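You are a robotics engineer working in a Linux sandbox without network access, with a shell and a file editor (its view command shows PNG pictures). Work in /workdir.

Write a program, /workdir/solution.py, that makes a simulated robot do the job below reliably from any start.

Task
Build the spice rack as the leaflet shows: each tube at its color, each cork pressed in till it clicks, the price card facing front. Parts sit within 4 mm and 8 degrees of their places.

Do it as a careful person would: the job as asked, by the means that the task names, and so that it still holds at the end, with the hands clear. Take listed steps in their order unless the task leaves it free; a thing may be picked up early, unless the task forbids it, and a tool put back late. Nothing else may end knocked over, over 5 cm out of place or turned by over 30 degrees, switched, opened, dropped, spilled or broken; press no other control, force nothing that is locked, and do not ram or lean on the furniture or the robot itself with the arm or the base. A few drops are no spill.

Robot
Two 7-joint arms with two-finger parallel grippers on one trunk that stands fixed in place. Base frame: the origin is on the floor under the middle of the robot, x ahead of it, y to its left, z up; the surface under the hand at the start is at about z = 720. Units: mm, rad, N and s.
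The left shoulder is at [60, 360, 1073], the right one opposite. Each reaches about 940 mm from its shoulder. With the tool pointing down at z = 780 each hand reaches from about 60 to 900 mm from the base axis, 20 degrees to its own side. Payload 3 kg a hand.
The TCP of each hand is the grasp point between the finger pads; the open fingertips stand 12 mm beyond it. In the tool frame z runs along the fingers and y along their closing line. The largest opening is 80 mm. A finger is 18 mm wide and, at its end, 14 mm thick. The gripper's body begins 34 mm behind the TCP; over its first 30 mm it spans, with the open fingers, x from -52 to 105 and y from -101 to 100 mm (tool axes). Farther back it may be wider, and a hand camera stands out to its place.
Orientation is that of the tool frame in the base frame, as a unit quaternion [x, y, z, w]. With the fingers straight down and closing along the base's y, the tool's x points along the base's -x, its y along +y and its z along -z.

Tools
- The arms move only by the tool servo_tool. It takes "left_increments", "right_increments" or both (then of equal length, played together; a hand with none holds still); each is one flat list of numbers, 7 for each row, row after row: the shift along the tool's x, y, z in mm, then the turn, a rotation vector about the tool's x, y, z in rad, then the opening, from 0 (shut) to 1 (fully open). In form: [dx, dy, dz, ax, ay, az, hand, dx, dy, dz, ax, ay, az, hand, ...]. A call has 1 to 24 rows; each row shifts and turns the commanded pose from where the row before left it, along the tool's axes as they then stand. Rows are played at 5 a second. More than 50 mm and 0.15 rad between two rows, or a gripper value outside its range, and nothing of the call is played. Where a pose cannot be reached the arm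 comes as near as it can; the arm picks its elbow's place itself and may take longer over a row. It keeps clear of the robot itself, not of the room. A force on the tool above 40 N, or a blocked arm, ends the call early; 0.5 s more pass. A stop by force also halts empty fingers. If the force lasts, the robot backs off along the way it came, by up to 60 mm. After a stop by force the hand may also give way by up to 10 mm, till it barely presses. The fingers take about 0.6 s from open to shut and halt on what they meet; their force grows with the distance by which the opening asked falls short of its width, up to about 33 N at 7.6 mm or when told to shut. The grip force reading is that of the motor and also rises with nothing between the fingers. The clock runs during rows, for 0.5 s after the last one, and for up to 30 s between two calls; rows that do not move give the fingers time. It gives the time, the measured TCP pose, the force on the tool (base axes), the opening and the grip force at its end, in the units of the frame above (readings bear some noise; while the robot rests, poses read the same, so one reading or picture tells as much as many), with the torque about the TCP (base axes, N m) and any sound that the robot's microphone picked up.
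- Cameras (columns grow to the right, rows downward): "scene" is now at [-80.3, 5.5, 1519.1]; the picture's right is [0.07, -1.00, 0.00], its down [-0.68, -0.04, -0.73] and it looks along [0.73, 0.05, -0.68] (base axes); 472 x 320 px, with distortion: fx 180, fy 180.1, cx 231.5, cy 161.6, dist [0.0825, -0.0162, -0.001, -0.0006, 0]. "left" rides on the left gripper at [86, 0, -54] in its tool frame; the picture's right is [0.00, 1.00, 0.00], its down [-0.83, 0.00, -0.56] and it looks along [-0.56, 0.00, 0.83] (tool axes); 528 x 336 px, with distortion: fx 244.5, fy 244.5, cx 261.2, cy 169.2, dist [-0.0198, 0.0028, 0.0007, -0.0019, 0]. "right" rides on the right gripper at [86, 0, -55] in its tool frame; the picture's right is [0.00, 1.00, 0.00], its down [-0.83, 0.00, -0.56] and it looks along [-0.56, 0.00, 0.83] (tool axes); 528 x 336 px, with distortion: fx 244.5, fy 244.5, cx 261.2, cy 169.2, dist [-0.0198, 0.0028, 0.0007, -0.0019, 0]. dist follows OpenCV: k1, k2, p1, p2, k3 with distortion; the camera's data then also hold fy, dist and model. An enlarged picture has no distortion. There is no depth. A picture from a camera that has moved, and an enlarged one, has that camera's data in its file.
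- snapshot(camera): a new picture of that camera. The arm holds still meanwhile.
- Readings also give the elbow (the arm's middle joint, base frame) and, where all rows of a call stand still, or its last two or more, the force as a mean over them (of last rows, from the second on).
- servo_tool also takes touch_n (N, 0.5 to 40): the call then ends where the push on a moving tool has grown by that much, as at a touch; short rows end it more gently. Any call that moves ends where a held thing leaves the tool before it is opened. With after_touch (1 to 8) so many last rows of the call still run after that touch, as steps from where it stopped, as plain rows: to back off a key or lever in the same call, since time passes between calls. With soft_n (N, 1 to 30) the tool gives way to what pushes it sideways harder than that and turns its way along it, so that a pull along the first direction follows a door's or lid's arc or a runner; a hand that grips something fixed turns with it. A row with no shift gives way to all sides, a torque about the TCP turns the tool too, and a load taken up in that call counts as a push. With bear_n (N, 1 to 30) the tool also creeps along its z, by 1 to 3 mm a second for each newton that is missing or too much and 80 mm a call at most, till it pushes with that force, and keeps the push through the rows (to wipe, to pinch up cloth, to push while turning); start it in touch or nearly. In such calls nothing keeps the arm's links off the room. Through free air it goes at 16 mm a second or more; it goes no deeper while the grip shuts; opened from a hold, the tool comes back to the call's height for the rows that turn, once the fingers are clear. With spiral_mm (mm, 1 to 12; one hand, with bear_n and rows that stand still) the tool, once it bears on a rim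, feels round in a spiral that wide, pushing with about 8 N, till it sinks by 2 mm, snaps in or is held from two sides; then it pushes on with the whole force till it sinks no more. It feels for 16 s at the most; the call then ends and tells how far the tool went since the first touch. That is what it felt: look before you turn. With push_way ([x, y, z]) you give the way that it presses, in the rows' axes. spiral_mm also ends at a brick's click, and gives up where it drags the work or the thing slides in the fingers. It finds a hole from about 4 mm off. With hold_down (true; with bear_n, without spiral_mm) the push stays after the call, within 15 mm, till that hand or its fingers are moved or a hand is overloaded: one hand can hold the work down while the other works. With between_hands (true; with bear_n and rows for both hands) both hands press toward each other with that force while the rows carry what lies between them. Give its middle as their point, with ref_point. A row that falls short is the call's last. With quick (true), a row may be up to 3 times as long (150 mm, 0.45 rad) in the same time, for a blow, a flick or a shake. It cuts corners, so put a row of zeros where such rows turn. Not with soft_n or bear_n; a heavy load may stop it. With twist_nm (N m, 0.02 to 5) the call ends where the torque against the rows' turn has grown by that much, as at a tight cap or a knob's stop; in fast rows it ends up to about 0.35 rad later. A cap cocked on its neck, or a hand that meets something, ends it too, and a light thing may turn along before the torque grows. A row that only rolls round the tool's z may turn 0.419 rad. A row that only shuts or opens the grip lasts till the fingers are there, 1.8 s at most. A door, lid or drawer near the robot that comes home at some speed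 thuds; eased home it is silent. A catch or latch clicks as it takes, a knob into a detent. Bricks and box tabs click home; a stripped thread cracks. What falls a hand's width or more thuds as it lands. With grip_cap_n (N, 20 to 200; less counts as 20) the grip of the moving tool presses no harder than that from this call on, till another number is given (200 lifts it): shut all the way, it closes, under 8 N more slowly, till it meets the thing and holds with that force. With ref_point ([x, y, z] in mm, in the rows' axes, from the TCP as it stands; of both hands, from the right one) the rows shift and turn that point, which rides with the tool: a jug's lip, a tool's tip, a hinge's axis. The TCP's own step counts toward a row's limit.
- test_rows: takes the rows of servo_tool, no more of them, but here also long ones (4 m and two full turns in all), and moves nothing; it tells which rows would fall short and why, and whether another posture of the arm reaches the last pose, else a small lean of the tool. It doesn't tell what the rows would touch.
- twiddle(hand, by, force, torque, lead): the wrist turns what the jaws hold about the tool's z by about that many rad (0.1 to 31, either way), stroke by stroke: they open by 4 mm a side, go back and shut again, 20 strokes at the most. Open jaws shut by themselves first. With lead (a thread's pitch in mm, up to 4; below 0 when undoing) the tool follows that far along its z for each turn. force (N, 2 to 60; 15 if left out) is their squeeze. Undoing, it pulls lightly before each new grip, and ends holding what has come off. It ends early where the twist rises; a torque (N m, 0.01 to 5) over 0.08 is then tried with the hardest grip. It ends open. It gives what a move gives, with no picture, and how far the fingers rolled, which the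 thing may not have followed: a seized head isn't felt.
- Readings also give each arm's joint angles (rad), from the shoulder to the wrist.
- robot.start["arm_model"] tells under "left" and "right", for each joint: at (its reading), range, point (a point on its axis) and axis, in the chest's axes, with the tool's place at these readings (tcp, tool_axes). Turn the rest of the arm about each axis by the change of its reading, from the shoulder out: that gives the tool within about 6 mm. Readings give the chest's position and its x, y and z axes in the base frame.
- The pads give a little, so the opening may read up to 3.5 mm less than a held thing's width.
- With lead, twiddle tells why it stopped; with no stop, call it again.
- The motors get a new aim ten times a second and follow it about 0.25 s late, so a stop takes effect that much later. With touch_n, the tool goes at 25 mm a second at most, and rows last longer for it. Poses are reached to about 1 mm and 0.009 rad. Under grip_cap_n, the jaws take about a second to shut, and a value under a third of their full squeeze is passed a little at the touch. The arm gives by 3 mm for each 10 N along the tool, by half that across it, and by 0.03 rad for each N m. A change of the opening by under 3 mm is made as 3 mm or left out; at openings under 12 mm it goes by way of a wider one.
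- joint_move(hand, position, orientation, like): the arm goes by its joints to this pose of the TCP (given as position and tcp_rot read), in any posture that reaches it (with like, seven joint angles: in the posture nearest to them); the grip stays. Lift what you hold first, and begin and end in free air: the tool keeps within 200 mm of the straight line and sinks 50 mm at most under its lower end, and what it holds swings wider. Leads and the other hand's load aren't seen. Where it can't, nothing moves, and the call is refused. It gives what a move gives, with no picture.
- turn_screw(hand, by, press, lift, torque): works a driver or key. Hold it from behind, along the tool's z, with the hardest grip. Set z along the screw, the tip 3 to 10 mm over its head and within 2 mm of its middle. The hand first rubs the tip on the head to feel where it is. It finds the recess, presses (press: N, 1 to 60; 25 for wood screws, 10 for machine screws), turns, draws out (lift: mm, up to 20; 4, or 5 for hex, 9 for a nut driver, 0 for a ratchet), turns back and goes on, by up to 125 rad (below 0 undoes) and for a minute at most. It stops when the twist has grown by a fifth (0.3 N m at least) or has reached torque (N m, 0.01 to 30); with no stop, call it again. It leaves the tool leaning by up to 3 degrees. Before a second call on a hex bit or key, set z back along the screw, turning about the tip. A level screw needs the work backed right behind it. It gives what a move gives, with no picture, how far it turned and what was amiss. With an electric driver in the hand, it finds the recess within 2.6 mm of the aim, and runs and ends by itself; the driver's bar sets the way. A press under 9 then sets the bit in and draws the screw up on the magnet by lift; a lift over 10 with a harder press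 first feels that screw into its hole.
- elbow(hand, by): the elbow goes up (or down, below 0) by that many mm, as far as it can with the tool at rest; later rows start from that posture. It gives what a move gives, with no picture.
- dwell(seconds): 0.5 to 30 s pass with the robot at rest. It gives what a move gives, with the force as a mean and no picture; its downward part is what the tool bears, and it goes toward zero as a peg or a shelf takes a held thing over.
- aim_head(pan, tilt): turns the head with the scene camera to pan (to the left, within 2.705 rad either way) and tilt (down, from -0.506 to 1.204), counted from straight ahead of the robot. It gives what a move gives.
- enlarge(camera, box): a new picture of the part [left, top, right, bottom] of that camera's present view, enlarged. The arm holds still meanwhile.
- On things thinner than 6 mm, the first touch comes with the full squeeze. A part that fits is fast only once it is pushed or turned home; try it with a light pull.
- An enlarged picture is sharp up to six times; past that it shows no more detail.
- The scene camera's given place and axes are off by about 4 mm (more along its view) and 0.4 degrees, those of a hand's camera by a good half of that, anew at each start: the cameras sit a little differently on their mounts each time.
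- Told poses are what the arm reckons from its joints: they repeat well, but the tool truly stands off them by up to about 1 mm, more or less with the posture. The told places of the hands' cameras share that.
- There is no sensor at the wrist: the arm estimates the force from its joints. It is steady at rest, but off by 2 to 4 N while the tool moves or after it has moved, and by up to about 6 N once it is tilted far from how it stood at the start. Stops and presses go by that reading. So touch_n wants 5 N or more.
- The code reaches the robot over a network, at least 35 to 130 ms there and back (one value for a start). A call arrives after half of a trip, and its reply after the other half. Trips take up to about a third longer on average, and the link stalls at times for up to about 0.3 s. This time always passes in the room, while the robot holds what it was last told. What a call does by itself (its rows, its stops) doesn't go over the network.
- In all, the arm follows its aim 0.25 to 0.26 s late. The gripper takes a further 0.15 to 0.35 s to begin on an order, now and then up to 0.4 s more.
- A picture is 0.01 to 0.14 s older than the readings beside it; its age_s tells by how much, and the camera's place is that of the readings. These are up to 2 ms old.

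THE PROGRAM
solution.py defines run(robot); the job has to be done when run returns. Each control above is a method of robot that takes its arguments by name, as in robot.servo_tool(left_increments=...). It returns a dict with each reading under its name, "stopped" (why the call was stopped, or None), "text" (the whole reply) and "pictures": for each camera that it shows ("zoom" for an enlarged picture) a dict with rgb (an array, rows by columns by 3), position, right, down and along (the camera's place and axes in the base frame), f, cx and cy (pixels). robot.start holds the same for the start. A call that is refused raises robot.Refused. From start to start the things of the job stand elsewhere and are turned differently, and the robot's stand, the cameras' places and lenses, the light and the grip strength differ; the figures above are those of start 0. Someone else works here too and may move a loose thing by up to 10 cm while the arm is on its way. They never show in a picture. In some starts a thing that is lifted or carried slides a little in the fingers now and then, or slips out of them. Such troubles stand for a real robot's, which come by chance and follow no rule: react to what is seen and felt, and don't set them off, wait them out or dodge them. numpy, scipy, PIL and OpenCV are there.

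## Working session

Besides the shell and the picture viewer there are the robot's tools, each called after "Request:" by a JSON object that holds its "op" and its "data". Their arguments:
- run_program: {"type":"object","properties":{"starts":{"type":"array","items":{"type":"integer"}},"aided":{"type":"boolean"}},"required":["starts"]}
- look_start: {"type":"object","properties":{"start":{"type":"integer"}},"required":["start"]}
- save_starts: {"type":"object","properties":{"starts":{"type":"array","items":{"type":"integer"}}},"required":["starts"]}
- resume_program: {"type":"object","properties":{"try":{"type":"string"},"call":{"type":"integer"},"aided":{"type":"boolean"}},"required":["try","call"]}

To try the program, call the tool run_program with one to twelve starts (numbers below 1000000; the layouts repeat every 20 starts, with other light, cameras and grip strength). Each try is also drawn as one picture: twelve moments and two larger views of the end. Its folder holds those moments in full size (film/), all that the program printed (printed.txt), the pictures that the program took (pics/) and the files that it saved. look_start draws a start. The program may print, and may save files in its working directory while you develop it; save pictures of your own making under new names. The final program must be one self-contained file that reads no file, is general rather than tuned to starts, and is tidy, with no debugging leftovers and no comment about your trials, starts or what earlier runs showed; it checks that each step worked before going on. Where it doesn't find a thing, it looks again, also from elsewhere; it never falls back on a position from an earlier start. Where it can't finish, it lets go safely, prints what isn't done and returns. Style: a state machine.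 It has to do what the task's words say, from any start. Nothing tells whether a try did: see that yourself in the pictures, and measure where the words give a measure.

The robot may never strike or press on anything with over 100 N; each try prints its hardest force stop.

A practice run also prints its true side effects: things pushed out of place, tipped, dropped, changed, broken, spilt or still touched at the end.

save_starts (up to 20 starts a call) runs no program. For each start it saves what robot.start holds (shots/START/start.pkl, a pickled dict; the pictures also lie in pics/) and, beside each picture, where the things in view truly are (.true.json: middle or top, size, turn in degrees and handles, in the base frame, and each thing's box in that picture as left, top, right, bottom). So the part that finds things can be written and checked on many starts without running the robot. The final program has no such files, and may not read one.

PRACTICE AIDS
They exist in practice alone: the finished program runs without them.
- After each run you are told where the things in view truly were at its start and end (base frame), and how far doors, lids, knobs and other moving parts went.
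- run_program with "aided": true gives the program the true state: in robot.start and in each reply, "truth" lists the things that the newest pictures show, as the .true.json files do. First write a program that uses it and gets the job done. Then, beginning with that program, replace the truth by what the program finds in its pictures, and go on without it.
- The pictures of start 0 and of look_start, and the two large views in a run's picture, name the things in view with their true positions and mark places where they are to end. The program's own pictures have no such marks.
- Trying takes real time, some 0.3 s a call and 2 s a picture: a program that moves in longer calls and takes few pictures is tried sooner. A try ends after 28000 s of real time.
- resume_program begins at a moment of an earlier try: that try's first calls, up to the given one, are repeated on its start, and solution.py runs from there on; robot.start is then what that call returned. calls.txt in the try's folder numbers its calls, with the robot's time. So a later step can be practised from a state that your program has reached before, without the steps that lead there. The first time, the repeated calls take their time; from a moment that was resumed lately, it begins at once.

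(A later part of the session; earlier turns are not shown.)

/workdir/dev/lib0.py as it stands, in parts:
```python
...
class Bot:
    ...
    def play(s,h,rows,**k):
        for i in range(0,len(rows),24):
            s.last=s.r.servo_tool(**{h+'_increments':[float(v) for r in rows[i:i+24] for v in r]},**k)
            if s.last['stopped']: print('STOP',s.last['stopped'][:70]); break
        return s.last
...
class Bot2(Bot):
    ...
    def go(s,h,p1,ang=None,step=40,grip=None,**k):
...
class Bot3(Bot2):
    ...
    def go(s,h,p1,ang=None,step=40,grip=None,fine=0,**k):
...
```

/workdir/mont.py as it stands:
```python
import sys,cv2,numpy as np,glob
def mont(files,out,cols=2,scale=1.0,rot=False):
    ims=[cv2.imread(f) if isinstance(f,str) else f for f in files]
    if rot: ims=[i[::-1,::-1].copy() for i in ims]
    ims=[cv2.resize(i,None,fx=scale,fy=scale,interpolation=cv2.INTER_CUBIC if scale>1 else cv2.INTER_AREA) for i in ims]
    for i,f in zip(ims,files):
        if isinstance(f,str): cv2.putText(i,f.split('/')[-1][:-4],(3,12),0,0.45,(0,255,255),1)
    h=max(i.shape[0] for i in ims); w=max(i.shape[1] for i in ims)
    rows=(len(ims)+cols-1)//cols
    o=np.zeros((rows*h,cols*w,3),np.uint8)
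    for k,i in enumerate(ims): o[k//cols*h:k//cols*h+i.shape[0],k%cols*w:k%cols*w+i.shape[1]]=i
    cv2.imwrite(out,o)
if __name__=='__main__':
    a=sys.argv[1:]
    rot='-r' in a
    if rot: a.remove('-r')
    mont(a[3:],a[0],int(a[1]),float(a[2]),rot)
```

```bash
cd /workdir; d=$(ls -d runs/* | tail -1); echo $d; head -40 $d/printed.txt; python3 - <<E
import pickle,sys
from mont import mont
S=pickle.load(open('$d/shots.pkl','rb'))
I=[0,1,2,3,4,5,8,9,11,14,15,17,18,19,20,21,22,23,24]
mont([(S[i]['rgb'][::-1,::-1,::-1] if S[i]['hand']=='left' else S[i]['rgb'][...,::-1]).copy() for i in I if i<len(S)],'pics/m.png',4,.8)
E
```

```text
runs/009_start0
[820.7, 21.3, 937.6]
grip right 0 23.0 33.3 F [1.9, -1.7, -1.1] [742.9, -207.5, 757.9]
   tr cork stopper [747.0, -155.0, 744.0] yaw 90.0 tilt 0 tcp [600.8, 249.0, 949.0] [2.5, -0.4, -1.5] 30.4
   tr cork stopper [746.0, -206.0, 765.0] yaw 90.0 tilt 2 tcp [600.8, 249.0, 949.0] [2.5, -0.4, -1.5] 30.4
   tr cork stopper [747.0, -259.0, 744.0] yaw 90.0 tilt 0 tcp [600.8, 249.0, 949.0] [2.5, -0.4, -1.5] 30.4
[0.351, 1.14, 0.291, 0.979, -0.11, 0.463, -3.445]
   tr cork stopper [823.0, 88.0, 856.0] yaw 120.0 tilt 2 tcp [600.8, 249.2, 949.1] [2.5, 0.7, -1.6] 30.4
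   tr green matcha tube [824.0, 121.0, 785.0] yaw -133.0 tilt 0 tcp [600.8, 249.2, 949.1] [2.5, 0.7, -1.6] 30.4
   tr cream garlic tube [824.0, 87.0, 785.0] yaw -145.0 tilt 1 tcp [600.8, 249.2, 949.1] [2.5, 0.7, -1.6] 30.4
   tr brown cacao tube [825.0, 53.0, 785.0] yaw -133.0 tilt 1 tcp [600.8, 249.2, 949.1] [2.5, 0.7, -1.6] 30.4
go r [821.2  84.2 848. ] err [0.4 0.2 3.9] rot [-0. -3. -2.] F [-1.8, 0.8, 5.0] gap 23.0 
go r [821.2  84.2 851. ] err [0.4 0.2 0.9] rot [-0. -3. -2.] F [-1.8, 0.8, 5.0] gap 23.0 
   tr cork stopper [824.0, 88.0, 838.0] yaw 120.0 tilt 2 tcp [600.7, 249.2, 949.2] [2.5, 0.6, -1.7] 30.4
go r [821.2  84.2 845. ] err [1.  0.7 6.7] rot [ 1. -6. -3.] F [-1.8, 0.7, 8.0] gap 23.0 
go r [821.2  84.2 851. ] err [1.  0.7 0.7] rot [ 1. -6. -3.] F [-1.8, 0.7, 8.0] gap 23.0 
   tr cork stopper [825.0, 89.0, 838.0] yaw 120.0 tilt 1 tcp [600.5, 249.2, 949.2] [2.5, 0.6, -1.6] 30.4
go r [821.2  84.2 842. ] err [0.8 0.4 9.4] rot [  3. -10.  -3.] F [-1.5, 0.2, 11.8] gap 23.0 
go r [821.2  84.2 851. ] err [0.8 0.4 0.4] rot [  3. -10.  -3.] F [-1.5, 0.2, 11.8] gap 23.0 
   tr cork stopper [825.0, 88.0, 838.0] yaw 120.0 tilt 1 tcp [600.5, 249.2, 949.3] [2.5, 0.6, -1.6] 30.4
go r [821.2  84.2 839. ] err [ 1.5  0.7 12.2] rot [  4. -12.  -5.] F [-1.5, 0.3, 14.1] gap 23.0 
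go r [821.2  84.2 851. ] err [1.5 0.7 0.2] rot [  4. -12.  -5.] F [-1.5, 0.3, 14.1] gap 23.0 
   tr cork stopper [825.0, 89.0, 838.0] yaw 120.0 tilt 1 tcp [600.4, 249.2, 949.3] [2.5, 0.6, -1.6] 30.4
go r [821.2  84.2 836. ] err [ 1.7  0.6 15. ] rot [  5. -16.  -3.] F [-1.6, 0.0, 17.4] gap 23.0 
go r [821.2  84.2 851. ] err [1.7 0.6 0. ] rot [  5. -16.  -3.] F [-1.6, 0.0, 17.4] gap 23.0 
   tr cork stopper [825.0, 89.0, 838.0] yaw 121.0 tilt 1 tcp [600.4, 249.2, 949.4] [2.5, 0.6, -1.7] 30.4
go r [821.2  84.2 833. ] err [ 2.4  1.1 16.3] rot [  8. -17.  -4.] F [-1.6, 0.2, 20.3] gap 23.0 ['heard: snap']
go r [821.2  84.2 851. ] err [ 2.4  1.1 -1.7] rot [  8. -17.  -4.] F [-1.6, 0.2, 20.3] gap 23.0 ['heard: snap']
   tr cork stopper [826.0, 89.0, 837.0] yaw 121.0 tilt 2 tcp [600.3, 249.2, 949.4] [2.5, 0.6, -1.7] 30.4
grip right 0.4 32.0 0.0 F [-0.3, 0.4, -1.0] [823.8, 85.2, 849.8]
   tr cork stopper [824.0, 87.0, 837.0] yaw 121.0 tilt 0 tcp [600.7, 249.2, 949.1] [1.4, 0.9, -1.4] 30.4
grip right 0 23.0 32.8 F [-1.4, -0.4, 0.8] [742.0, -260.4, 757.5]
   tr cork stopper [747.0, -258.0, 764.0] yaw 91.0 tilt 0 tcp [600.8, 249.0, 949.1] [1.4, 0.0, -0.4] 30.4
   tr cork stopper [747.0, -311.0, 744.0] yaw 90.0 tilt 0 tcp [600.8, 249.0, 949.1] [1.4, 0.0, -0.4] 30.4
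[0.225, 1.077, 0.393, 1.136, -0.225, 0.403, -3.423]
   tr cork stopper [824.0, 87.0, 837.0] yaw 121.0 tilt 0 tcp [600.6, 249.3, 949.2] [1.6, 0.8, -1.1] 30.4
   tr cork stopper [826.0, 54.0, 855.0] yaw 121.0 tilt 0 tcp [600.6, 249.3, 949.2] [1.6, 0.8, -1.1] 30.4
   tr cream garlic tube [824.0, 86.0, 785.0] yaw -141.0 tilt 0 tcp [600.6, 249.3, 949.2] [1.6, 0.8, -1.1] 30.4
   tr brown cacao tube [825.0, 53.0, 785.0] yaw -133.0 tilt 1 tcp [600.6, 249.3, 949.2] [1.6, 0.8, -1.1] 30.4
   tr pink rock salt tube [825.0, 19.0, 785.0] yaw -135.0 tilt 1 tcp [600.6, 249.3, 949.2] [1.6, 0.8, -1.1] 30.4
STOP stopped in row 11 (right hand): the force on the tool changed by as mu
```

View /workdir/pics/m.png

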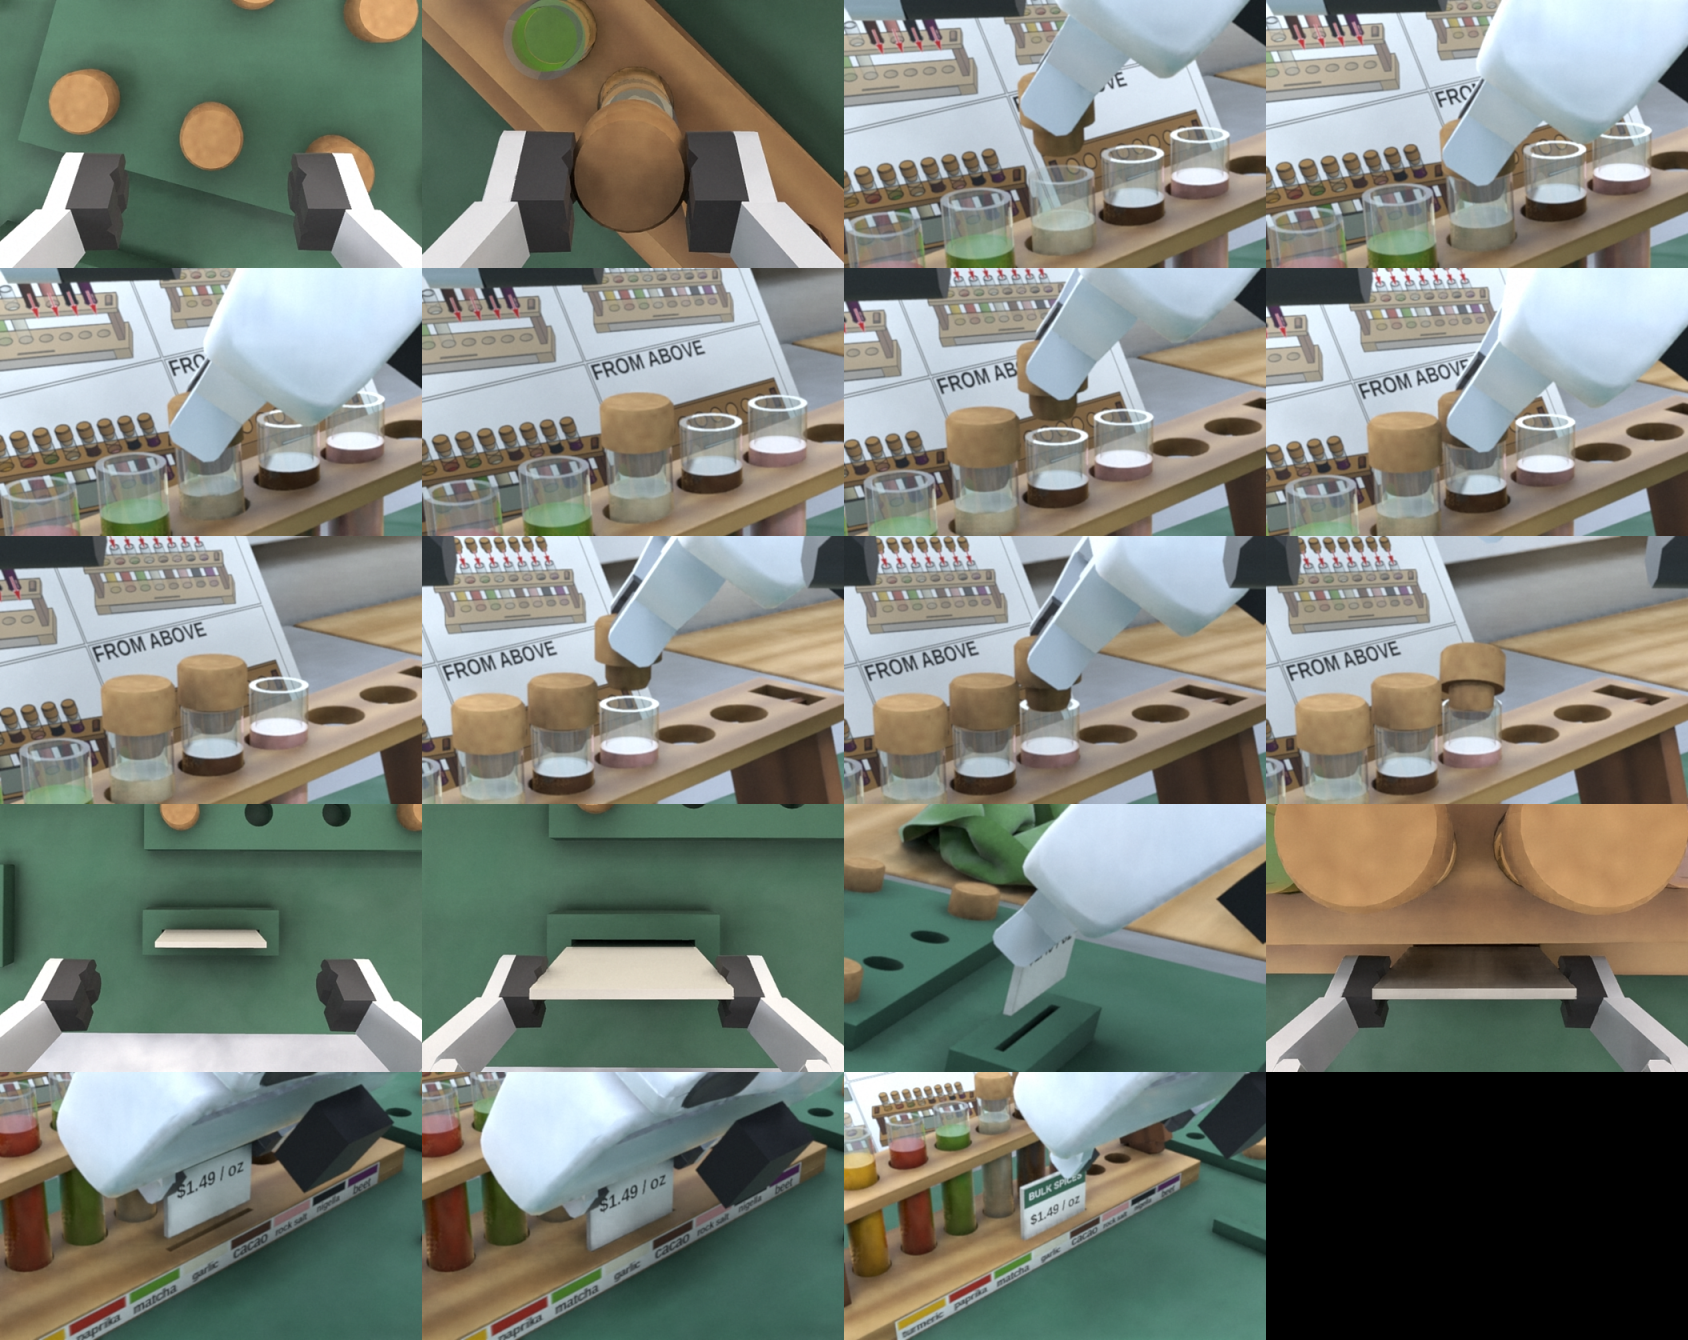

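```bash
cd /workdir; cat > dev/e8.py <<'E'
def run(robot):
    b=Bot3(robot); b.verbose=False
    R='right';L='left'; Z=np.array([0,0,1.])
    b.go(L,[700,370,980],(0,25,180),grip=.5); robot.snapshot(camera=L)
    src=[('cacao',767,289),('paprika',767,341),('nigella',767,393),('garlic',767,445),('matcha',857,289),('salt',857,341),('turmeric',857,393),('beet',857,445)]
    def T(name):
        for t in b.last.get('truth',[]):
            if name in t['name']: return t
    for name,x,y in src+src[:4]:
        c=np.array([x,y,779.]); g=np.array([0,0,30.])
        b.go(L,c+g+105*Z,grip=.5); t=T(name)
        if t is None or np.linalg.norm(t['centre']-c)>3: print('moved',name,t); continue
        b.go(L,c+g,step=25); b.grip[L]=0; b.play(L,[[0]*7]*4); last=np.zeros(4); out=False
        for k,(p,st) in enumerate([(c+g+35*Z,12),(c+g+125*Z,40),(np.array([800,60,930.]),40),(c+g+125*Z,40),(c+g+60*Z,30)]):
            b.go(L,p,step=st); t=T(name); d=np.r_[np.array(t['centre'])+g-b.last['left_position'],t['tilt']]
            if abs(d-last).max()>2.5 or b.last['stopped']: print('SLIP',name,k,np.round(d,1),b.last['left_finger_gap'],b.last['clock'],b.last['left_position'],b.last['stopped'],b.last.get('heard'))
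            last=d
            if b.last['left_finger_gap']<15 or b.last['stopped']: out=True; break
        if out:
            b.play(L,[[0]*7]*5); print('   rests',T(name)['centre'],T(name)['tilt']); b.go(L,b.cmd[L][0]*[1,1,0]+940*Z); continue
        b.go(L,c+g-np.r_[last[0]+last[3]*0,last[1],last[2]],step=10); b.grip[L]=.5; b.play(L,[[0]*6+[.5]]*4); b.go(L,c+g+105*Z)
E
cat dev/lib0.py dev/e8.py > solution.py
```

```text
(no output)
```

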